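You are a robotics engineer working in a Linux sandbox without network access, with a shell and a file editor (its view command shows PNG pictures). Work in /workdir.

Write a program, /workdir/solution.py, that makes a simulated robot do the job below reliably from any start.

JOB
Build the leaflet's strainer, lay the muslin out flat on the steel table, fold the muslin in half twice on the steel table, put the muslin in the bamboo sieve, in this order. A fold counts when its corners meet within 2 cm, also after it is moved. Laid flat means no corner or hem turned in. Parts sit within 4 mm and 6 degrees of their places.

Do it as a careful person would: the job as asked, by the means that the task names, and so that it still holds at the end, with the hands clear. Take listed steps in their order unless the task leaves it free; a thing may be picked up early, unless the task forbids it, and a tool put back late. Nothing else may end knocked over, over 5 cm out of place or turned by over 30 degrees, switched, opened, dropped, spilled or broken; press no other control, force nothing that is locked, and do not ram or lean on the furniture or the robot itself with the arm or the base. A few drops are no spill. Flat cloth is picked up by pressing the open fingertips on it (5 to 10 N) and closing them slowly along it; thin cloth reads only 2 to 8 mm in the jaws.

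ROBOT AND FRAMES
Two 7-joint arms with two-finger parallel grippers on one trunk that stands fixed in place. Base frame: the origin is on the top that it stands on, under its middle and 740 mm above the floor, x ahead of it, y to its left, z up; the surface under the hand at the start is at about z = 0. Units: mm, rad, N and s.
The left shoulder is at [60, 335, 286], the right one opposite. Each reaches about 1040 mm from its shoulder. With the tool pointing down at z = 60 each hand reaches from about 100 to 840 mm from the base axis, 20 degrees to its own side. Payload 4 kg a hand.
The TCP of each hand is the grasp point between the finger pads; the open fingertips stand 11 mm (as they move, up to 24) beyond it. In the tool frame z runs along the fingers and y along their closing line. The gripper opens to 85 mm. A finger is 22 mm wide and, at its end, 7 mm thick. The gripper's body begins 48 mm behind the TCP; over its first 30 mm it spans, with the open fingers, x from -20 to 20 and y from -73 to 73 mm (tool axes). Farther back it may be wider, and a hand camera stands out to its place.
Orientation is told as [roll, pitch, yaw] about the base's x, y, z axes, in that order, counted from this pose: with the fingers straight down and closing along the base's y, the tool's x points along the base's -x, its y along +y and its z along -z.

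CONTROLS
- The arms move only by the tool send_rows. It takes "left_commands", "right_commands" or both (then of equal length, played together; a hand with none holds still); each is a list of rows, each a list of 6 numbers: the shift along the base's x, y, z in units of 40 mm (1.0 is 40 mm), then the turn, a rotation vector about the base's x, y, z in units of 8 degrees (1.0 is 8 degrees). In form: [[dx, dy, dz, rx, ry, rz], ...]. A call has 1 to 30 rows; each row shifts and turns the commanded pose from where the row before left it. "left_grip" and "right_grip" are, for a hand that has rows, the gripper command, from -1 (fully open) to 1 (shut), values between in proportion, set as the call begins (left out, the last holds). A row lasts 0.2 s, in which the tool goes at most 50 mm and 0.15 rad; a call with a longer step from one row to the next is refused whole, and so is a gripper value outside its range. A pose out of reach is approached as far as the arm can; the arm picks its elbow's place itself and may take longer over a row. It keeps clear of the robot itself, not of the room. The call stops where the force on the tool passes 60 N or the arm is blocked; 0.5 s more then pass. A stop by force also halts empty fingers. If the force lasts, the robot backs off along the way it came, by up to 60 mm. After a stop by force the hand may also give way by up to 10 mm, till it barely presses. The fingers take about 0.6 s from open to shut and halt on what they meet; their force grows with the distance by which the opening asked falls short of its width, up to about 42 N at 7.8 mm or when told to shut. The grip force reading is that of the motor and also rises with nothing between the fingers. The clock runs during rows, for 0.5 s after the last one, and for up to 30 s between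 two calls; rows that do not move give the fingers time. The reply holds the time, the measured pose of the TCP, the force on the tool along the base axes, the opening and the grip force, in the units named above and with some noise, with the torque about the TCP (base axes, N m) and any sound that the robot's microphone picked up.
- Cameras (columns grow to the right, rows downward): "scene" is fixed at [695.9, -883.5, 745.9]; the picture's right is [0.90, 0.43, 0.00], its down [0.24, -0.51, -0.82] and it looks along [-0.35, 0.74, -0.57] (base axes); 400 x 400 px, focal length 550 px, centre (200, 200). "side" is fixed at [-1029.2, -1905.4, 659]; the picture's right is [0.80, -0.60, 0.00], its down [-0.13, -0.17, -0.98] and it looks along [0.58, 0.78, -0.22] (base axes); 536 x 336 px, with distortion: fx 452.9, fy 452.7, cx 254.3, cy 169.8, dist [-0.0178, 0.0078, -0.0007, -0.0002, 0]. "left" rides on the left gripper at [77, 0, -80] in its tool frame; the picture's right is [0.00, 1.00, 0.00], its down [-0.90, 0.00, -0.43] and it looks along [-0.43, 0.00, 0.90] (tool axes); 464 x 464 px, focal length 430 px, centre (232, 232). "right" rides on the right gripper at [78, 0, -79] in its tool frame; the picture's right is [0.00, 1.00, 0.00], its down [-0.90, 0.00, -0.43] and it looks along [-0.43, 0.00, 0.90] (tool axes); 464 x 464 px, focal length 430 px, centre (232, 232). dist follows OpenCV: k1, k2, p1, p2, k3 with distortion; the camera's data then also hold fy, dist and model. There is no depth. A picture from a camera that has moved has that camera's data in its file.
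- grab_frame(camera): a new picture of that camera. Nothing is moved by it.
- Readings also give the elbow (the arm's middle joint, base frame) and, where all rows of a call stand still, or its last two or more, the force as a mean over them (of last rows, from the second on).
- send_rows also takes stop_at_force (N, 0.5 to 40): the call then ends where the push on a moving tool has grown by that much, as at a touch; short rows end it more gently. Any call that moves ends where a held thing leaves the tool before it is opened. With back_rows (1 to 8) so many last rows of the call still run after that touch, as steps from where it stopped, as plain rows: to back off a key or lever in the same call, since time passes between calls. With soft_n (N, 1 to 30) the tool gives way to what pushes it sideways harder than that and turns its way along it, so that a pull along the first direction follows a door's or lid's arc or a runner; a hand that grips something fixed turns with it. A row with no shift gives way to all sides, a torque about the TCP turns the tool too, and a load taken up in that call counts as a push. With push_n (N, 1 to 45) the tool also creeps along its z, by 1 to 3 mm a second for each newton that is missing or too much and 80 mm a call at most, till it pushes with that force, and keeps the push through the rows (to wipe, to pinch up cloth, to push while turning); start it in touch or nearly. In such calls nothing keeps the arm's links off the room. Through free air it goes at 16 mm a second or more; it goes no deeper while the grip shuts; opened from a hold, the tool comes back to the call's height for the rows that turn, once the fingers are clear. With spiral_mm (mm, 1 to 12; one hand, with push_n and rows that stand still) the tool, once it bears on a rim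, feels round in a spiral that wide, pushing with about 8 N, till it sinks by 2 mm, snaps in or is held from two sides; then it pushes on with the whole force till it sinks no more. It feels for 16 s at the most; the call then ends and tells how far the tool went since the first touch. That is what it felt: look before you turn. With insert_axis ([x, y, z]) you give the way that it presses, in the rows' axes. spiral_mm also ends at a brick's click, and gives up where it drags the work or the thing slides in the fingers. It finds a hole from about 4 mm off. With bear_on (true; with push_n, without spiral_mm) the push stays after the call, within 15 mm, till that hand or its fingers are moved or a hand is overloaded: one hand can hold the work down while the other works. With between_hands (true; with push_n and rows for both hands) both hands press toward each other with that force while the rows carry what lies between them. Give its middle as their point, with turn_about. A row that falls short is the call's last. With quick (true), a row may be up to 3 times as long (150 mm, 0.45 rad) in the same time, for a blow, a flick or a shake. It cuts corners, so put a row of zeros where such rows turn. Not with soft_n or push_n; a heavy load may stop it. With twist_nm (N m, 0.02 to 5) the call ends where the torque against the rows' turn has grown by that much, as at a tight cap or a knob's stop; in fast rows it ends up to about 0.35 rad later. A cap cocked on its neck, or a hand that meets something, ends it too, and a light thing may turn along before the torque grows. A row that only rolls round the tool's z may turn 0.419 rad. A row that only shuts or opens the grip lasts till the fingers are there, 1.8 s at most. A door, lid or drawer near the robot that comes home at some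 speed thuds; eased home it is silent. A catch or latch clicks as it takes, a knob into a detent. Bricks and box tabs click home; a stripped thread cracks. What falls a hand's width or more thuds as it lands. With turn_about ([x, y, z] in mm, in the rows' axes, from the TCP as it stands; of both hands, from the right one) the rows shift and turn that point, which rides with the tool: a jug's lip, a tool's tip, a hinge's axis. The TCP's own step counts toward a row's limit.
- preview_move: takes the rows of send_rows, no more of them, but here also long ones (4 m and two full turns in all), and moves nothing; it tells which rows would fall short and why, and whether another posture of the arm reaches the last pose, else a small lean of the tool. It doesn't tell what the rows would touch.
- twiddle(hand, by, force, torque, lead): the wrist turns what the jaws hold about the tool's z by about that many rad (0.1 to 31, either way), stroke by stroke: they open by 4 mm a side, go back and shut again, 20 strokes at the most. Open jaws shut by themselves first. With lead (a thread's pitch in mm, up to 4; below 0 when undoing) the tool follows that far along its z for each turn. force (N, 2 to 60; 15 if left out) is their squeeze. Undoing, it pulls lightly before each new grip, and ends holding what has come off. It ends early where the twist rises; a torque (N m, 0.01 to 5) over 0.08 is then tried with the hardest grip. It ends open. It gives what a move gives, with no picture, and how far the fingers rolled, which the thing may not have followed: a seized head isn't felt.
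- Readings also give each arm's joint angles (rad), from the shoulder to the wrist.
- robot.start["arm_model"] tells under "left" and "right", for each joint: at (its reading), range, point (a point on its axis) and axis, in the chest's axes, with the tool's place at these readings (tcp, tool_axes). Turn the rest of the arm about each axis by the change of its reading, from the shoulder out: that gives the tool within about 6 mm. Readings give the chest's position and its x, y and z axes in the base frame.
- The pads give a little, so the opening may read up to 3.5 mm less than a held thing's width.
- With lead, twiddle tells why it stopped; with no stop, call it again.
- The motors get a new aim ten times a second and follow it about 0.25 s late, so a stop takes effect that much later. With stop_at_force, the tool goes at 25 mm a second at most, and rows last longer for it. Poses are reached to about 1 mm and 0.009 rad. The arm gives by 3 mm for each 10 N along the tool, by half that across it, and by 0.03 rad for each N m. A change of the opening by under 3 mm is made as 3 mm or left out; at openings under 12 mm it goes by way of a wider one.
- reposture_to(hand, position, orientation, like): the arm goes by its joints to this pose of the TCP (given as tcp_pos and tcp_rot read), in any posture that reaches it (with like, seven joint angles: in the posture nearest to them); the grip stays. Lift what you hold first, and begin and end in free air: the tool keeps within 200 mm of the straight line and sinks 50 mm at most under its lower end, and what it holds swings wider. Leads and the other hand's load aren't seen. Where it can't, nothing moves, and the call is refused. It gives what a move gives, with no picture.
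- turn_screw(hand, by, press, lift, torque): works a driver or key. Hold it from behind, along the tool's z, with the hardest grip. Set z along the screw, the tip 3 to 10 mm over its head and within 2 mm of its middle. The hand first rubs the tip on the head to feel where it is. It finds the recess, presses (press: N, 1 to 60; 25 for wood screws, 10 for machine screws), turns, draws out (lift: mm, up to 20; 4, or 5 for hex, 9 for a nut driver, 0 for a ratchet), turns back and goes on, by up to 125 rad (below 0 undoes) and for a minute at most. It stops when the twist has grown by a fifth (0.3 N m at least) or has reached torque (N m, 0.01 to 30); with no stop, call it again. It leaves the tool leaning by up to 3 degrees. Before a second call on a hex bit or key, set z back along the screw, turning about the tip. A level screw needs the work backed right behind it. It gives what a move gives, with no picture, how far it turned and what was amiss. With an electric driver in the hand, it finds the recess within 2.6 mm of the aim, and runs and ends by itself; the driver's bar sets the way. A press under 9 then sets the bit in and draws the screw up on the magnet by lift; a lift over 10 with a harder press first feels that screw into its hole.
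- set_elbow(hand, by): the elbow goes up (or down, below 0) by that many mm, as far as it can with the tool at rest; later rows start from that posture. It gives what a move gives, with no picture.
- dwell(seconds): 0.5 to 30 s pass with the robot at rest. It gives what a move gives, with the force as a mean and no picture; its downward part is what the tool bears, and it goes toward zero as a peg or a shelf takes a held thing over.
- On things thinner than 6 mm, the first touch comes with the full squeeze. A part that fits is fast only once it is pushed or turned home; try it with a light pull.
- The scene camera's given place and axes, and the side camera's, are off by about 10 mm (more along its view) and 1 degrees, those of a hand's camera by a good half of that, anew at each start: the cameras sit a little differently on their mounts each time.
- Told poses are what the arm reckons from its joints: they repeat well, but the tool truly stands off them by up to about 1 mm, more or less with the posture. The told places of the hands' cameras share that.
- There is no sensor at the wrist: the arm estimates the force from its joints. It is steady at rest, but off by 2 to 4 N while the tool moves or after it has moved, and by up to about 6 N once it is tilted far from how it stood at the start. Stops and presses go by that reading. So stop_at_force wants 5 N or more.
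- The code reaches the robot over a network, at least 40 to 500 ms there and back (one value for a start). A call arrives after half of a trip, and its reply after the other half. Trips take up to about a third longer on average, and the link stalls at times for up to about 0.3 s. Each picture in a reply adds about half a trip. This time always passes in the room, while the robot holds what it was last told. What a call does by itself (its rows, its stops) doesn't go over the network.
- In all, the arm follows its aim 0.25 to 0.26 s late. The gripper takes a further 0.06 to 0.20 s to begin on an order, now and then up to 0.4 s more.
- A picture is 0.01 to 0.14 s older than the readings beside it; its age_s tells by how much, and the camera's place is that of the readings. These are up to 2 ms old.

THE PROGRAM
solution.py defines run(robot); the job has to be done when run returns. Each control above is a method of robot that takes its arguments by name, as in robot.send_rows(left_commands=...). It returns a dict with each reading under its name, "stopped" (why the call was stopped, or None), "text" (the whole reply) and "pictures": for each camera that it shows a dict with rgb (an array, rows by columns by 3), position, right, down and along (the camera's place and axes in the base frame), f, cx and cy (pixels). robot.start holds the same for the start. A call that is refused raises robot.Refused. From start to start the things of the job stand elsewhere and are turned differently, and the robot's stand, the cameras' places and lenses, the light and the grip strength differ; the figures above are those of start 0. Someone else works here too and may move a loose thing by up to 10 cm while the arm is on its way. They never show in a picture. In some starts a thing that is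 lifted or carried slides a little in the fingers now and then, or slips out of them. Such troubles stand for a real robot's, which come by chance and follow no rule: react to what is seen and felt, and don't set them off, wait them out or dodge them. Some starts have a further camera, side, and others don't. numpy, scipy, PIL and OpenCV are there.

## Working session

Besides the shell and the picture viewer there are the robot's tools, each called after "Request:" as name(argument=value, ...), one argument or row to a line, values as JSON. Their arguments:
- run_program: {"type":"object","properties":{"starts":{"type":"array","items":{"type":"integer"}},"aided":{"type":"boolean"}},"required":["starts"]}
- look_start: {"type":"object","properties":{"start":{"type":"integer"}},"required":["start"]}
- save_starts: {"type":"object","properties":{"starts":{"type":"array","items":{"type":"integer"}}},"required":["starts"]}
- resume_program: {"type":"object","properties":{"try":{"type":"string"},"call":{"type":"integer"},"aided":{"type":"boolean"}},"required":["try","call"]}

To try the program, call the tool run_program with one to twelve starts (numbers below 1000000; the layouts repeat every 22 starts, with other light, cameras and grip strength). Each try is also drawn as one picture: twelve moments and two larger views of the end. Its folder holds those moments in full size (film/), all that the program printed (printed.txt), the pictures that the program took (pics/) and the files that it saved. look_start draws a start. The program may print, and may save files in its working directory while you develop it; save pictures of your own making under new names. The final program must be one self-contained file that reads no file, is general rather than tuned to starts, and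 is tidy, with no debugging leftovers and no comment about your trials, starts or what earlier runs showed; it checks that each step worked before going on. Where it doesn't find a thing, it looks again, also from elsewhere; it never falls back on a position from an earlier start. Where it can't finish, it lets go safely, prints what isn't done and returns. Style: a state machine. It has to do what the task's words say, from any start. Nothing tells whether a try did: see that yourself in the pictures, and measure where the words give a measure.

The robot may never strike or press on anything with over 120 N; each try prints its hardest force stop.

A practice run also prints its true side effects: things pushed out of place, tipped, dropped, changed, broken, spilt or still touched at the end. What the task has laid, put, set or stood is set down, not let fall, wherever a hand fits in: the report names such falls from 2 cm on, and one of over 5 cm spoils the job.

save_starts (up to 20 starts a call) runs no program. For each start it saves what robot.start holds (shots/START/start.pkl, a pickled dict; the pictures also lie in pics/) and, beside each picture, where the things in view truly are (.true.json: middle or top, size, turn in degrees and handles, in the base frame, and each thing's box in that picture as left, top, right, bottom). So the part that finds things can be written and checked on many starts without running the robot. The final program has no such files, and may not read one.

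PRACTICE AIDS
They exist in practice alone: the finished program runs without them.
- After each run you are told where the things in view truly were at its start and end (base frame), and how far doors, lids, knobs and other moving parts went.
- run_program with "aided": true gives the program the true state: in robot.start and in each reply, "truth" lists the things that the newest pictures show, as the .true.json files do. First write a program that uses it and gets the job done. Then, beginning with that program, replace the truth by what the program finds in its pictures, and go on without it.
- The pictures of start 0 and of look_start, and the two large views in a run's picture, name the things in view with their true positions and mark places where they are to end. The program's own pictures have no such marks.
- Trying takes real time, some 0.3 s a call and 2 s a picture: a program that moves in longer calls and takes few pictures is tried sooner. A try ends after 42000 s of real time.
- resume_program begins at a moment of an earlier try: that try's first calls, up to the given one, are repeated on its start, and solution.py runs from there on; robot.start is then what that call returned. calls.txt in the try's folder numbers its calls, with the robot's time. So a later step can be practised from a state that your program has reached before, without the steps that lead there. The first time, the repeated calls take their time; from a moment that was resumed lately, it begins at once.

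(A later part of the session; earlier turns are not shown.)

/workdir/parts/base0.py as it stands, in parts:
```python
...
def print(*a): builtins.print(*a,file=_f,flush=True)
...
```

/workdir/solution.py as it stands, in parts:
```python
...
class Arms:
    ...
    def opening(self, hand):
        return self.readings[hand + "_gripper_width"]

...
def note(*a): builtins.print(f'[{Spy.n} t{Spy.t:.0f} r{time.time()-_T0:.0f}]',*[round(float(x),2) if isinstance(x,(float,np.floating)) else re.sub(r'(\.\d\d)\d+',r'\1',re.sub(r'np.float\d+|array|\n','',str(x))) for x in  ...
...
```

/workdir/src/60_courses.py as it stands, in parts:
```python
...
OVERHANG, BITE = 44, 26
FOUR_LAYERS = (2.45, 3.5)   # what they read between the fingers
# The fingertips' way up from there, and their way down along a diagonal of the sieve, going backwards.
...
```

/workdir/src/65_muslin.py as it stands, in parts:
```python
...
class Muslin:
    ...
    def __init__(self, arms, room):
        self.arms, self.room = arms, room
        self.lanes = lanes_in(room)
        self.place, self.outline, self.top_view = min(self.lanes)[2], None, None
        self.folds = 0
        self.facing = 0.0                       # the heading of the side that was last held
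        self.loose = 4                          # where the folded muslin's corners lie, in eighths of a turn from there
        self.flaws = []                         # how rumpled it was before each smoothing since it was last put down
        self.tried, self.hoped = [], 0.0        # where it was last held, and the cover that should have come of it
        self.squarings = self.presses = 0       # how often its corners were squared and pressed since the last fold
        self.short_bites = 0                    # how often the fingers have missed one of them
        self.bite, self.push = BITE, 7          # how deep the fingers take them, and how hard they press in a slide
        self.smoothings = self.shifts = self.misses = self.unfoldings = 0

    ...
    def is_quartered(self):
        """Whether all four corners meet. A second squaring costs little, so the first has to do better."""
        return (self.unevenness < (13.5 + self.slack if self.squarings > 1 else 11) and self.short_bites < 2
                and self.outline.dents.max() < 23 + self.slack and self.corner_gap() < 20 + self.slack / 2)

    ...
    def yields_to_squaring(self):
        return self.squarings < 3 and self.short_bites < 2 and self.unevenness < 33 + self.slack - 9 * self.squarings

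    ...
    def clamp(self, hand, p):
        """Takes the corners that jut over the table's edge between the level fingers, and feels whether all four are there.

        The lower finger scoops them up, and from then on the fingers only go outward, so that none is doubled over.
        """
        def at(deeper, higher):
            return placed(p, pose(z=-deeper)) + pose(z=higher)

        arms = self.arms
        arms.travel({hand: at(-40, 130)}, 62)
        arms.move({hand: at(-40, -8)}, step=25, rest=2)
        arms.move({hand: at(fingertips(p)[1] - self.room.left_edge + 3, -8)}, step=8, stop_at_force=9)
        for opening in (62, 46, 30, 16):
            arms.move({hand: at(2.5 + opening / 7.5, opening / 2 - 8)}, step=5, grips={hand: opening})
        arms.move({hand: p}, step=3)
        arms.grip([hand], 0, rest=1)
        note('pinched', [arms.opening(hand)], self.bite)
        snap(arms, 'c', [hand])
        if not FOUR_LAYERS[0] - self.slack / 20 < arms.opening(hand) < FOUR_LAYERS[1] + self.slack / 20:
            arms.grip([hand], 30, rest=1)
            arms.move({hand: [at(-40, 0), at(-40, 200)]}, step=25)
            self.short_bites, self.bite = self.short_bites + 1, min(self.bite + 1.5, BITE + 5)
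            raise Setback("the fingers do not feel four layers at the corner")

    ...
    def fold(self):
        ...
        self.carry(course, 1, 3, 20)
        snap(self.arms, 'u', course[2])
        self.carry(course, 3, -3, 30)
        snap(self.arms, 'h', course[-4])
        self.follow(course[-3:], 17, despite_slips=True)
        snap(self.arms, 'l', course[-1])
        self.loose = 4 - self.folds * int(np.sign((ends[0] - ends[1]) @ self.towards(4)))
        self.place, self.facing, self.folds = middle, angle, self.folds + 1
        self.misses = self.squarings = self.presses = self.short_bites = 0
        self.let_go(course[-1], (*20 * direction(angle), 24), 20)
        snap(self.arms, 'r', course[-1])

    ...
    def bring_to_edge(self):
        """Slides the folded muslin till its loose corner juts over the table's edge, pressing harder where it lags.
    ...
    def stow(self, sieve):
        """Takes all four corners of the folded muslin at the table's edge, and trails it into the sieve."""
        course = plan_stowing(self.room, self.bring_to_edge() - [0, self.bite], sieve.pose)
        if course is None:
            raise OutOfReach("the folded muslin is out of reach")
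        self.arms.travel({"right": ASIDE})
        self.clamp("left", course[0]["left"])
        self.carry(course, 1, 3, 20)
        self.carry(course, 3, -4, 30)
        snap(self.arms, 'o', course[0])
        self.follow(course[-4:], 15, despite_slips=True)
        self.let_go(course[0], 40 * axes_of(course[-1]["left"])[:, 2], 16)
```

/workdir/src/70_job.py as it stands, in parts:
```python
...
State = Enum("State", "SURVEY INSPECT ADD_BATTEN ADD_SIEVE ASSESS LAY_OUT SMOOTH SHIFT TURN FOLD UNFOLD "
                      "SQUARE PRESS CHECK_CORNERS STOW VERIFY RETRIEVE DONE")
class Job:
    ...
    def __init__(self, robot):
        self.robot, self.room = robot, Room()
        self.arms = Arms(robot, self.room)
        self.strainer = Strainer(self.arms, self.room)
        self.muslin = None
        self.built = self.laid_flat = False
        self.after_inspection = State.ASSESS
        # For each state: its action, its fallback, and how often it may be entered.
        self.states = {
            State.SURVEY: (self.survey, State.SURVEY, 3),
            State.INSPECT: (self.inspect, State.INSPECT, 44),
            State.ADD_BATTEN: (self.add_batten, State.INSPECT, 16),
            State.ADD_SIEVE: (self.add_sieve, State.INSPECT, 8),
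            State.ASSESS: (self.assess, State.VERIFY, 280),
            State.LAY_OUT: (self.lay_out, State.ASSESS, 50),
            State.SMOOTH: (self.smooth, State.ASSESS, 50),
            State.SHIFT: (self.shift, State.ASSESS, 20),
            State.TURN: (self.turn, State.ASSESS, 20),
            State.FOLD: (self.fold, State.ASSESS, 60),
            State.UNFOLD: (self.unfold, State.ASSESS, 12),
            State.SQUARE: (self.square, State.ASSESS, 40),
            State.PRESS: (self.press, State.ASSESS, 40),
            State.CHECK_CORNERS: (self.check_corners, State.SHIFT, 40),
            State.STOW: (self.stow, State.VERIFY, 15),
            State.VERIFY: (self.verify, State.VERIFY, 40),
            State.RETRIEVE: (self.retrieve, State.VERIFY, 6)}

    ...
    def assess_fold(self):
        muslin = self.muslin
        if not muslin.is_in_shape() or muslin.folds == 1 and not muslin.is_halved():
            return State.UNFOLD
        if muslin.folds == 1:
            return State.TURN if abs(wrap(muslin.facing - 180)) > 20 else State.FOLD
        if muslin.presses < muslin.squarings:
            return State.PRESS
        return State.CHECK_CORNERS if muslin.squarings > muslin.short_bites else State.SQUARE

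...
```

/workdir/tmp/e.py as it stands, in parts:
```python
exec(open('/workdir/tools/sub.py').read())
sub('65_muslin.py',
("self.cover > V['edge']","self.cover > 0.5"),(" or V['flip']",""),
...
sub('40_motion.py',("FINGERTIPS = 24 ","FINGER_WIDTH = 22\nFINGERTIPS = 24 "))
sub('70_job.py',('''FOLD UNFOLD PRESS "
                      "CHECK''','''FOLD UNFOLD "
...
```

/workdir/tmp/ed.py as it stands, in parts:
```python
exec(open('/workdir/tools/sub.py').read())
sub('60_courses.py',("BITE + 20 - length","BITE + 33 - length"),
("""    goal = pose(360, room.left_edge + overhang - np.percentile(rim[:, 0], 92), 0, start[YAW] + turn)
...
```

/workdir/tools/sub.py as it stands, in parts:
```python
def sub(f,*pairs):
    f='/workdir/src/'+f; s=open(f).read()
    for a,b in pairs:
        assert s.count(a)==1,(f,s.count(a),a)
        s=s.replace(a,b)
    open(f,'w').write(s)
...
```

```bash
cd /workdir && grep -nE "STATE|pan " runs/106_start255/log.txt | cut -c1-330 | grep -E "pan |ADD_|VERIFY|STOW"; echo; grep -nE "STATE|pinched|PROPPED|EXCESS|RISE" runs/106_start286/log.txt | cut -c1-160 | sed -n 14,60p; echo; grep -nE "STATE|EXCESS|RISE|LOOK" runs/106_start252/log.txt | cut -c1-260 | tail -52
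```

```text
11:[26 t65 r67] pan [ 339.5 -320.4   -0.    -0.1    0.    -0. ] [] [([340.0, -320.0, 38.0], 0.0, 0)] [([452.0, 262.0, 13.0], -89.0, 0), ([556.0, 225.0, 13.0], -65.0, 0), ([273.0, 264.0, 21.0], 12.0, 0)]
12:[26 t65 r67] STATE ADD_BATTEN
19:[50 t110 r108] pan [ 339.8 -320.4   -0.    -0.1    0.    -0. ] [] [([340.0, -320.0, 38.0], 0.0, 0)] [([386.0, -106.0, 16.0], -36.0, 1), ([556.0, 225.0, 13.0], -65.0, 0), ([273.0, 264.0, 21.0], 12.0, 0)]
20:[50 t110 r108] STATE ADD_BATTEN
24:[72 t150 r147] held [(([ 333.9, -375. ,  117.5,  180.2,   -1.4,   -0.2]), (0.72)), (([ 333.9, -375. ,  117.5,  180.2,   -1.4,   -0.2]), (0.72))] expected [ 339.4 -375.   115.3  180.2    0.1   -0.2] pan [ 340.8 -320.4] 0.91 [([333.0, -375.0, 130.0], 0.0, 1), ([556.0, 225.0, 13.0], -65.0, 0), ([273.0, 264.0, 21.0], 12.0, 0)]
28:[81 t164 r159] pan [ 339.5 -320.3   -0.    -0.1    0.    -0. ] [(([ 339. , -375.1,   67.4,   -0.1,    0. ,    0. ]), (0.76))] [([340.0, -320.0, 38.0], 0.0, 0)] [([339.0, -375.0, 79.0], 0.0, 0), ([556.0, 225.0, 13.0], -65.0, 0), ([273.0, 264.0, 21.0], 12.0, 0)]
29:[81 t164 r159] STATE ADD_BATTEN
32:[102 t204 r198] held [(([ 340. , -265.3,  113.4,  179.9,   -0.3,    0.2]), (0.79)), (([ 340. , -265.3,  113.4,  179.9,   -0.3,    0.2]), (0.79)), (([ 340. , -265.3,  113.4,  179.9,   -0.3,    0.2]), (0.79))] expected [ 340.3 -265.3  115.3  179.9   -0.     0.2] pan [ 340.  -320.3] 0.88 [([339.0, -375.0, 79.0], 0.0, 0), ([340.0
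36:[112 t221 r215] pan [ 339.6 -320.4   -0.    -0.1    0.    -0. ] [(([ 340. , -265.1,   66.5,   -0.2,    0.3,   -0. ]), (0.96)), (([ 338.9, -375.2,   67.3,   -0.1,   -0. ,    0. ]), (0.75))] [([340.0, -320.0, 38.0], 0.0, 0)] [([339.0, -375.0, 79.0], 0.0, 0), ([340.0, -266.0, 79.0], 0.0, 0), ([273.0, 264.0, 21.0], 12.0, 0)]
37:[112 t221 r215] STATE ADD_SIEVE
40:[131 t257 r250] held [(([ 338.6, -321.6,  130.1,   -0.4,    0. ,    0.5]), (0.75)), (([ 338.6, -321.6,  130.1,   -0.4,    0. ,    0.5]), (0.75))] expected [ 340.4 -321.5  133.4   -0.4    0.     0.3] pan [ 340.6 -320.4] 1.0 [([339.0, -375.0, 79.0], 0.0, 0), ([340.0, -266.0, 79.0], 0.0, 0), ([341.0, -320.0, 155.0], 0.0, 0)]
45:[141 t275 r265] pan [ 339.9 -320.8   -0.     0.     0.    -0. ] [(([ 340. , -265.1,   66.5,   -0.2,    0.3,   -0. ]), (0.96)), (([ 338.9, -375.2,   67.3,   -0.1,   -0. ,    0. ]), (0.75)), (([ 341.9, -318.9,   80.7,   -0.5,    0.9,    0. ]), (0.6))] [([340.0, -320.0, 38.0], 0.0, 0)] [([339.0, -375.0, 79.0], 0.0, 0), ([340.0, 
107:[247 t524 r952] pan [ 340.3 -320.9   -0.     0.     0.    -0. ] [(([ 340. , -265.1,   66.5,   -0.2,    0.3,   -0. ]), (0.96)), (([ 338.9, -375.2,   67.3,   -0.1,   -0. ,    0. ]), (0.75)), (([ 343.4, -317.9,   83.9,   -0.2,   -0.4,   -0. ]), (0.87))] [([340.0, -320.0, 38.0], 0.0, 0)] [([339.0, -375.0, 79.0], 0.0, 0), ([340.0
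108:[247 t524 r952] STATE ADD_SIEVE
111:[266 t555 r980] held [(([ 338. , -320.5,  128. ,   -0.3,    1. ,    0.7]), (0.69)), (([ 338. , -320.5,  128. ,   -0.3,    1. ,    0.7]), (0.69))] expected [ 340.5 -320.5  133.8   -0.3   -0.1    0.3] pan [ 340.5 -320.9] 1.0 [([339.0, -374.0, 79.0], 0.0, 0), ([340.0, -265.0, 79.0], 0.0, 0), ([340.0, -319.0, 152.0], 0.0, 1)]
116:[276 t572 r994] pan [ 340.1 -320.9   -0.    -0.     0.    -0. ] [(([ 340. , -265.1,   66.5,   -0.2,    0.3,   -0. ]), (0.96)), (([ 338.9, -375.2,   67.3,   -0.1,   -0. ,    0. ]), (0.75)), (([ 341.7, -318.9,   83.9,    0.1,   -0.5,   -0. ]), (0.86))] [([340.0, -320.0, 38.0], 0.0, 0)] [([339.0, -374.0, 79.0], 0.0, 0), ([340.0
118:[276 t572 r994] STATE VERIFY
128:[290 t604 r1017] pan [ 340.  -320.8   -0.    -0.     0.    -0. ] [(([ 340. , -265.1,   66.5,   -0.2,    0.3,   -0. ]), (0.96)), (([ 338.9, -375.2,   67.3,   -0.1,   -0. ,    0. ]), (0.75)), (([ 341.9, -318.5,   84.1,    0.1,   -0.4,   -0. ]), (0.88))] [([340.0, -320.0, 38.0], 0.0, 0)] [([339.0, -374.0, 79.0], 0.0, 0), ([340.
130:[290 t604 r1017] STATE STOW
139:[319 t674 r1226] STATE VERIFY
145:[330 t699 r1244] pan [ 339.9 -320.5   -0.     0.     0.    -0. ] [(([ 340. , -265.1,   66.5,   -0.2,    0.3,   -0. ]), (0.96)), (([ 338.9, -375.2,   67.3,   -0.1,   -0. ,    0. ]), (0.75)), (([ 341.8, -318.7,   83.9,    0.1,   -0.4,   -0. ]), (0.83))] [([340.0, -320.0, 38.0], 0.0, 0)] [([339.0, -374.0, 79.0], 0.0, 0), ([340.

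52:[145 t324 r455] STATE ASSESS
54:[149 t332 r462] STATE SMOOTH
57:[154 t349 r497] STATE ASSESS
59:[157 t354 r502] STATE FOLD
65:[163 t365 r522] pinched [2.1, 2.1] [([ 1.6, -0.7]), ([0.7, 2.8])]
66:[169 t380 r598] STATE ASSESS
68:[172 t383 r601] EXCESS [-6.3  1.9  4.3  1.8]
69:[172 t383 r601] STATE TURN
72:[179 t402 r637] STATE ASSESS
74:[182 t405 r640] EXCESS [-0.3  0.5 -2.8  6.2]
75:[182 t405 r640] STATE FOLD
81:[188 t416 r666] pinched [6.8, 2.9] [([ 0.2, -0.9]), ([3.7, 1.8])]
82:[190 t419 r675] PROPPED
83:[190 t419 r675] STATE ASSESS
85:[193 t422 r678] EXCESS [-4.7  0.7 -8.5  6.2]
86:[193 t422 r678] STATE FOLD
92:[200 t438 r710] pinched [3.1, 8.1] [([ 1. , -0.5]), ([2.8, 2.3])]
93:[202 t441 r721] PROPPED
94:[202 t441 r721] STATE ASSESS
96:[206 t449 r729] EXCESS [-9.   0.1 -7.1  5.2]
97:[206 t449 r729] STATE FOLD
103:[212 t463 r774] pinched [7.5, 5.2] [([0.1, 0.5]), ([3.3, 3.5])]
104:[214 t466 r783] PROPPED
105:[214 t466 r783] STATE ASSESS
107:[217 t469 r786] EXCESS [ -9.2  -0.5 -11.4   6.7]
108:[217 t469 r786] STATE FOLD
114:[224 t488 r830] pinched [8.3, 5.7] [([ 2. , -1.2]), ([3.4, 1.3])]
115:[226 t491 r839] PROPPED
116:[226 t491 r839] STATE ASSESS
118:[230 t499 r846] EXCESS [-10.7  -0.2 -11.    6.3]
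119:[230 t499 r846] STATE FOLD
125:[237 t515 r876] pinched [8.3, 2.9] [([ 1. , -0.2]), ([4.3, 2.4])]
126:[239 t518 r888] PROPPED
127:[239 t518 r888] STATE ASSESS
129:[243 t526 r894] EXCESS [-10.7   0.8 -15.6   5.5]
130:[243 t526 r894] STATE FOLD
136:[249 t540 r936] pinched [7.5, 5.7] [([-0.2, -1.1]), ([4.9, 2. ])]
137:[255 t555 r1010] STATE ASSESS
139:[258 t558 r1014] STATE UNFOLD
143:[263 t577 r1071] pinched [3.1] [([ 0.3, -1.4])]
144:[269 t594 r1143] STATE ASSESS
146:[272 t599 r1147] STATE LAY_OUT
151:[276 t612 r1175] pinched [2.1, 2.1] [([ 0.8, -0.7]), ([2. , 2.1])]
153:[283 t629 r1262] STATE ASSESS
155:[286 t633 r1266] STATE LAY_OUT
160:[290 t645 r1289] pinched [2.1, 7.3] [([ 1.3, -1.2]), ([2.2, 2.7])]
162:[297 t663 r1353] STATE ASSESS

162:[438 t1384 r2527] STATE FOLD
170:[447 t1411 r2583] STATE ASSESS
171:[451 t1421 r2591] LOOK 2 0.47 [313.  160.1 312.  142.2] [ 7.1  8.3  7.7 12.5] [363.6 162.2] [([[440, 317, 1], [438, 298, 2], [437, 3, 3], [440, 30, 1]], 14.0, 0.49, [19, 27, 268, 287, 295, 314])]
172:[451 t1421 r2591] EXCESS [ -2.7   2.2  -2.8 -11.4]
173:[451 t1421 r2591] STATE FOLD
180:[464 t1462 r2746] STATE ASSESS
181:[468 t1473 r2754] LOOK 2 0.25 [153.4 155.9 163.6 155.4] [ 8.6  9.5  9.  12.9] [432.  312.3] [([[515, 384, 3], [515, 363, 5], [501, 387, 7], [501, 364, 9]], 17.0, 0.26, [15, 15, 21, 23, 25, 28])]
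182:[468 t1473 r2754] STATE SQUARE
184:[478 t1498 r2797] STATE ASSESS
185:[481 t1502 r2801] LOOK 2 0.24 [154.7 154.  160.1 157.1] [ 8.8  9.4  8.4 12.6] [431.2 311.9] [([[515, 383, 9], [511, 367, 5], [502, 385, 9], [501, 364, 9]], 16.0, 0.25, [11, 13, 17, 21, 21, 24])]
186:[481 t1502 r2801] STATE PRESS
188:[486 t1520 r2842] STATE ASSESS
189:[489 t1523 r2846] LOOK 2 0.25 [154.2 154.8 162.4 155.5] [ 7.7  8.8  9.6 11.7] [429.4 314.8] [([[513, 388, 3], [512, 375, 3], [499, 391, 6], [504, 368, 4]], 17.0, 0.26, [11, 13, 15, 21, 22, 24])]
190:[489 t1523 r2846] STATE CHECK_CORNERS
191:[489 t1523 r2846] EXCESS [2.  0.6 9.5 0.5] 8.81 7.29
192:[492 t1534 r2852] RISE 3.91 537 12.78
193:[492 t1534 r2852] STATE INSPECT
197:[497 t1546 r2860] STATE STOW
200:[507 t1570 r2895] LOOK 2 0.22 [182.2 137.6 138.3 180.2] [ 9.1 26.7 26.5 24.3] [361.8 374.1] [([[364, 490, -7], [373, 481, -3], [353, 484, -1], [373, 471, -2]], 17.0, 0.26, [10, 13, 14, 20, 22, 24])]
207:[522 t1612 r2942] STATE VERIFY
209:[524 t1615 r2945] STATE ASSESS
210:[527 t1622 r2950] LOOK 2 0.22 [180.3 135.4 140.7 181.7] [ 8.9 25.4 26.5 25.9] [361.9 373.8] [([[364, 490, -7], [373, 481, -4], [353, 484, -3], [374, 471, -3]], 17.0, 0.26, [10, 13, 13, 20, 22, 25])]
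211:[527 t1622 r2950] STATE SHIFT
214:[534 t1644 r2986] STATE ASSESS
215:[537 t1648 r2990] LOOK 2 0.25 [155.5 154.8 161.8 155.2] [ 8.9  8.3  9.5 10.9] [291.1 263.9] [([[293, 374, 4], [302, 364, 4], [282, 367, 6], [303, 355, 3]], 17.0, 0.26, [9, 13, 13, 20, 21, 24])]
216:[537 t1648 r2990] STATE SQUARE
218:[547 t1675 r3030] STATE ASSESS
219:[550 t1680 r3035] LOOK 2 0.25 [156.2 155.9 157.9 156.3] [9.6 8.8 7.3 8.9] [289.2 263.1] [([[288, 375, 7], [296, 364, 5], [281, 364, 9], [298, 350, 7]], 17.0, 0.26, [13, 14, 14, 16, 22, 27])]
220:[550 t1680 r3035] STATE PRESS
222:[555 t1697 r3084] STATE ASSESS
223:[558 t1701 r3087] LOOK 2 0.24 [152.8 155.7 162.2 155.1] [10.   9.7  7.8 10.2] [286.  260.6] [([[273, 372, 3], [279, 364, 4], [266, 362, 6], [286, 352, 3]], 15.0, 0.26, [10, 13, 13, 14, 23, 24])]
224:[558 t1701 r3087] STATE CHECK_CORNERS
225:[558 t1701 r3087] EXCESS [ 1.2 -0.2  7.6  2.2] 9.36 3.95
227:[562 t1714 r3095] RISE 31.84 777 34.23
228:[562 t1714 r3095] EXCESS [ 1.2 -0.2  7.6  2.2] 9.36 3.95
229:[562 t1714 r3095] STATE SQUARE
231:[572 t1740 r3133] STATE ASSESS
232:[575 t1745 r3138] LOOK 2 0.24 [153.8 154.1 158.3 155.8] [9.6 9.6 7.3 9.3] [285.5 260.4] [([[272, 372, 6], [281, 364, 5], [269, 361, 8], [287, 351, 2]], 15.0, 0.25, [12, 12, 13, 15, 21, 26])]
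233:[575 t1745 r3138] STATE PRESS
235:[580 t1762 r3181] STATE ASSESS
236:[583 t1766 r3184] LOOK 2 0.25 [152.  157.1 160.5 156.1] [ 9.4  9.7  7.6 10.1] [284.6 259.8] [([[259, 369, 3], [271, 362, 2], [255, 359, 6], [276, 349, 3]], 15.0, 0.25, [11, 14, 14, 17, 23, 26])]
237:[583 t1766 r3184] STATE CHECK_CORNERS
238:[583 t1766 r3184] EXCESS [0.9 1.8 6.2 2.8] 7.66 4.09
239:[586 t1775 r3190] RISE 4.0 339 12.04
240:[586 t1775 r3190] STATE INSPECT
245:[592 t1790 r3201] STATE STOW
249:[603 t1816 r3242] LOOK 2 0.23 [168.  169.1 140.6 138.3] [12.6  8.4 14.  31.5] [355.2 369. ] [([[357, 487, -1], [368, 479, 0], [350, 479, 2], [369, 464, 2]], 15.0, 0.26, [11, 14, 15, 18, 24, 26])]
255:[622 t1872 r3365] STATE VERIFY
258:[626 t1885 r3375] STATE RETRIEVE
263:[637 t1917 r3550] STATE VERIFY
266:[640 t1928 r3557] STATE ASSESS
267:[643 t1935 r3562] LOOK 2 0.13 [  4.3 168.2 293.4 168. ] [11.  11.1 63.3 69.1] [293.1  58.2] [([[380, 92, 14], [379, 77, 18], [382, 96, 1], [374, 72, 15]], 31.0, 0.15, [8, 14, 16, 21, 26, 29])]
```

View /workdir/runs/106_start297/film.png

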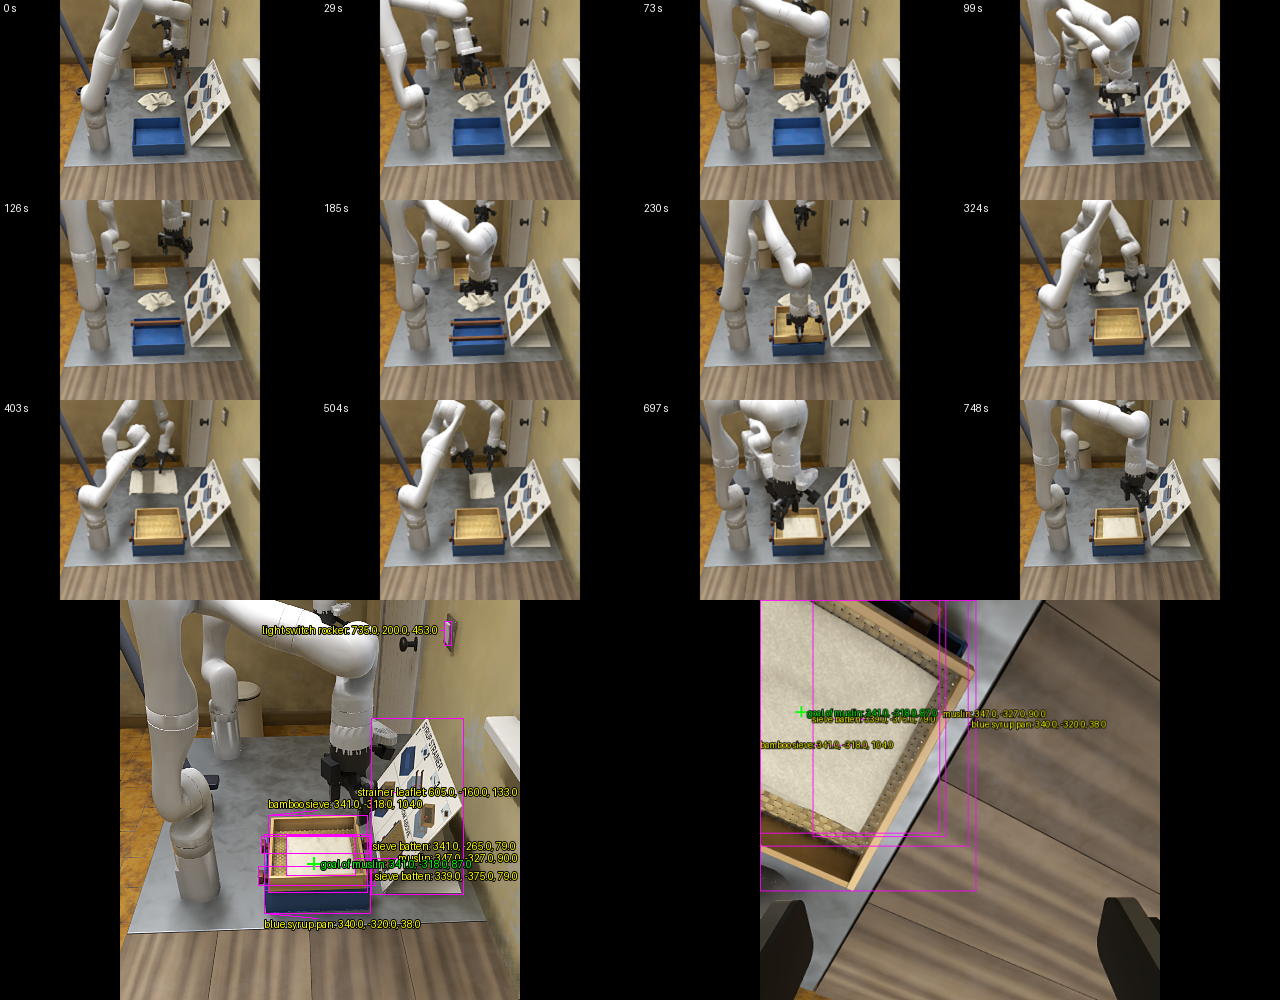

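```bash
cd /workdir && rm -rf tmp/src_106 && cp -r src tmp/src_106 && python3 - <<'E'
exec(open('/workdir/tools/sub.py').read())
sub('65_muslin.py',
('''        self.short_bites = 0                    # how often the fingers have missed one of them
        self.bite, self.push = BITE, 7          # how deep the fingers take them, and how hard they press in a slide
''','''        self.thin_bites = self.thick_bites = 0  # how often the fingers have felt too few layers there, and too many
        self.push = 7                           # how hard they press in a slide
'''),
('''        return (self.unevenness < (13.5 + self.slack if self.squarings > 1 else 11) and self.short_bites < 2
''','''        return (self.unevenness < (13.5 + self.slack if self.squarings > 1 else 11)
'''),
('''self.squarings < 3 and self.short_bites < 2 and self.unevenness''','''self.squarings < 3 and self.unevenness'''),
('''        note('pinched', [arms.opening(hand)], self.bite)
''','''        note('pinched', [arms.opening(hand)], BITE)
'''),
('''        if not FOUR_LAYERS[0] - self.slack / 20 < arms.opening(hand) < FOUR_LAYERS[1] + self.slack / 20:
''','''        thin, thick = arms.opening(hand) < FOUR_LAYERS[0] - self.slack / 20, arms.opening(hand) > FOUR_LAYERS[1] + self.slack / 20
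        if thin or thick:
'''),
('''            self.short_bites, self.bite = self.short_bites + 1, min(self.bite + 1.5, BITE + 5)
''','''            self.thin_bites, self.thick_bites = self.thin_bites + thin, self.thick_bites + thick
'''),
('''self.presses = self.short_bites = 0''','''self.presses = self.thin_bites = self.thick_bites = 0'''),
('''self.bring_to_edge() - [0, self.bite]''','''self.bring_to_edge() - [0, BITE + self.slack / 2]'''))
sub('60_courses.py',('FOUR_LAYERS = (2.45, 3.5) ','FOUR_LAYERS = (2.45, 3.45) '))
sub('70_job.py',
('''        if muslin.presses < muslin.squarings:
''','''        if muslin.thin_bites or muslin.thick_bites > 1:
            return State.UNFOLD
        if muslin.presses < muslin.squarings:
'''),
('muslin.squarings > muslin.short_bites','muslin.squarings > muslin.thick_bites'),
('State.VERIFY, 280)','State.VERIFY, 140)'))
E
grep -n "short_bites\|self.bite" src/*.py; diff -r tmp/src_106 src | grep '^[<>]' | cut -c1-170; tools/final.sh && cp solution.py tmp/final_v3.py && head -30 solution.py && grep -nE "open\(|pickle|import time|truth" solution.py
```

```text
< FOUR_LAYERS = (2.45, 3.5)   # what they read between the fingers
> FOUR_LAYERS = (2.45, 3.45)   # what they read between the fingers
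<         self.short_bites = 0                    # how often the fingers have missed one of them
<         self.bite, self.push = BITE, 7          # how deep the fingers take them, and how hard they press in a slide
>         self.thin_bites = self.thick_bites = 0  # how often the fingers have felt too few layers there, and too many
>         self.push = 7                           # how hard they press in a slide
<         return (self.unevenness < (13.5 + self.slack if self.squarings > 1 else 11) and self.short_bites < 2
>         return (self.unevenness < (13.5 + self.slack if self.squarings > 1 else 11)
<         return self.squarings < 3 and self.short_bites < 2 and self.unevenness < 33 + self.slack - 9 * self.squarings
>         return self.squarings < 3 and self.unevenness < 33 + self.slack - 9 * self.squarings
<         note('pinched', [arms.opening(hand)], self.bite)
>         note('pinched', [arms.opening(hand)], BITE)
<         if not FOUR_LAYERS[0] - self.slack / 20 < arms.opening(hand) < FOUR_LAYERS[1] + self.slack / 20:
>         thin, thick = arms.opening(hand) < FOUR_LAYERS[0] - self.slack / 20, arms.opening(hand) > FOUR_LAYERS[1] + self.slack / 20
>         if thin or thick:
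<             self.short_bites, self.bite = self.short_bites + 1, min(self.bite + 1.5, BITE + 5)
>             self.thin_bites, self.thick_bites = self.thin_bites + thin, self.thick_bites + thick
<         self.misses = self.squarings = self.presses = self.short_bites = 0
>         self.misses = self.squarings = self.presses = self.thin_bites = self.thick_bites = 0
<         course = plan_stowing(self.room, self.bring_to_edge() - [0, self.bite], sieve.pose)
>         course = plan_stowing(self.room, self.bring_to_edge() - [0, BITE + self.slack / 2], sieve.pose)
<             State.ASSESS: (self.assess, State.VERIFY, 280),
>             State.ASSESS: (self.assess, State.VERIFY, 140),
>         if muslin.thin_bites or muslin.thick_bites > 1:
>             return State.UNFOLD
<         return State.CHECK_CORNERS if muslin.squarings > muslin.short_bites else State.SQUARE
>         return State.CHECK_CORNERS if muslin.squarings > muslin.thick_bites else State.SQUARE
  2278  13627 112750 solution.py
"""Builds the strainer, spreads the muslin, folds it twice and lays it in the sieve.

Lengths are in mm and angles in degrees, in the base frame. A pose is an array
[x, y, z, yaw, pitch, roll]; for a thing, x, y, z is the middle of its underside.
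"""
import copy
import itertools
import re
from collections import Counter
from contextlib import suppress
from dataclasses import dataclass, field
from enum import Enum
from functools import cached_property
from typing import Callable

import cv2
import numpy as np
from scipy.ndimage import gaussian_filter1d
from scipy.optimize import least_squares
from scipy.signal import find_peaks
from scipy.spatial.transform import Rotation

HANDS = ("left", "right")
OTHER = {"left": "right", "right": "left"}
SIDE = {"left": 1, "right": -1}
YAW, PITCH, ROLL = 3, 4, 5


class Setback(Exception):
    """A step did not work, but may be tried again."""
```

```bash
cd /workdir && cmp solution.py tmp/final_v3.py && echo same && python3 -c "import solution; print(solution.run)"
```

```text
same
<function run at 0x7f98ed604540>
```

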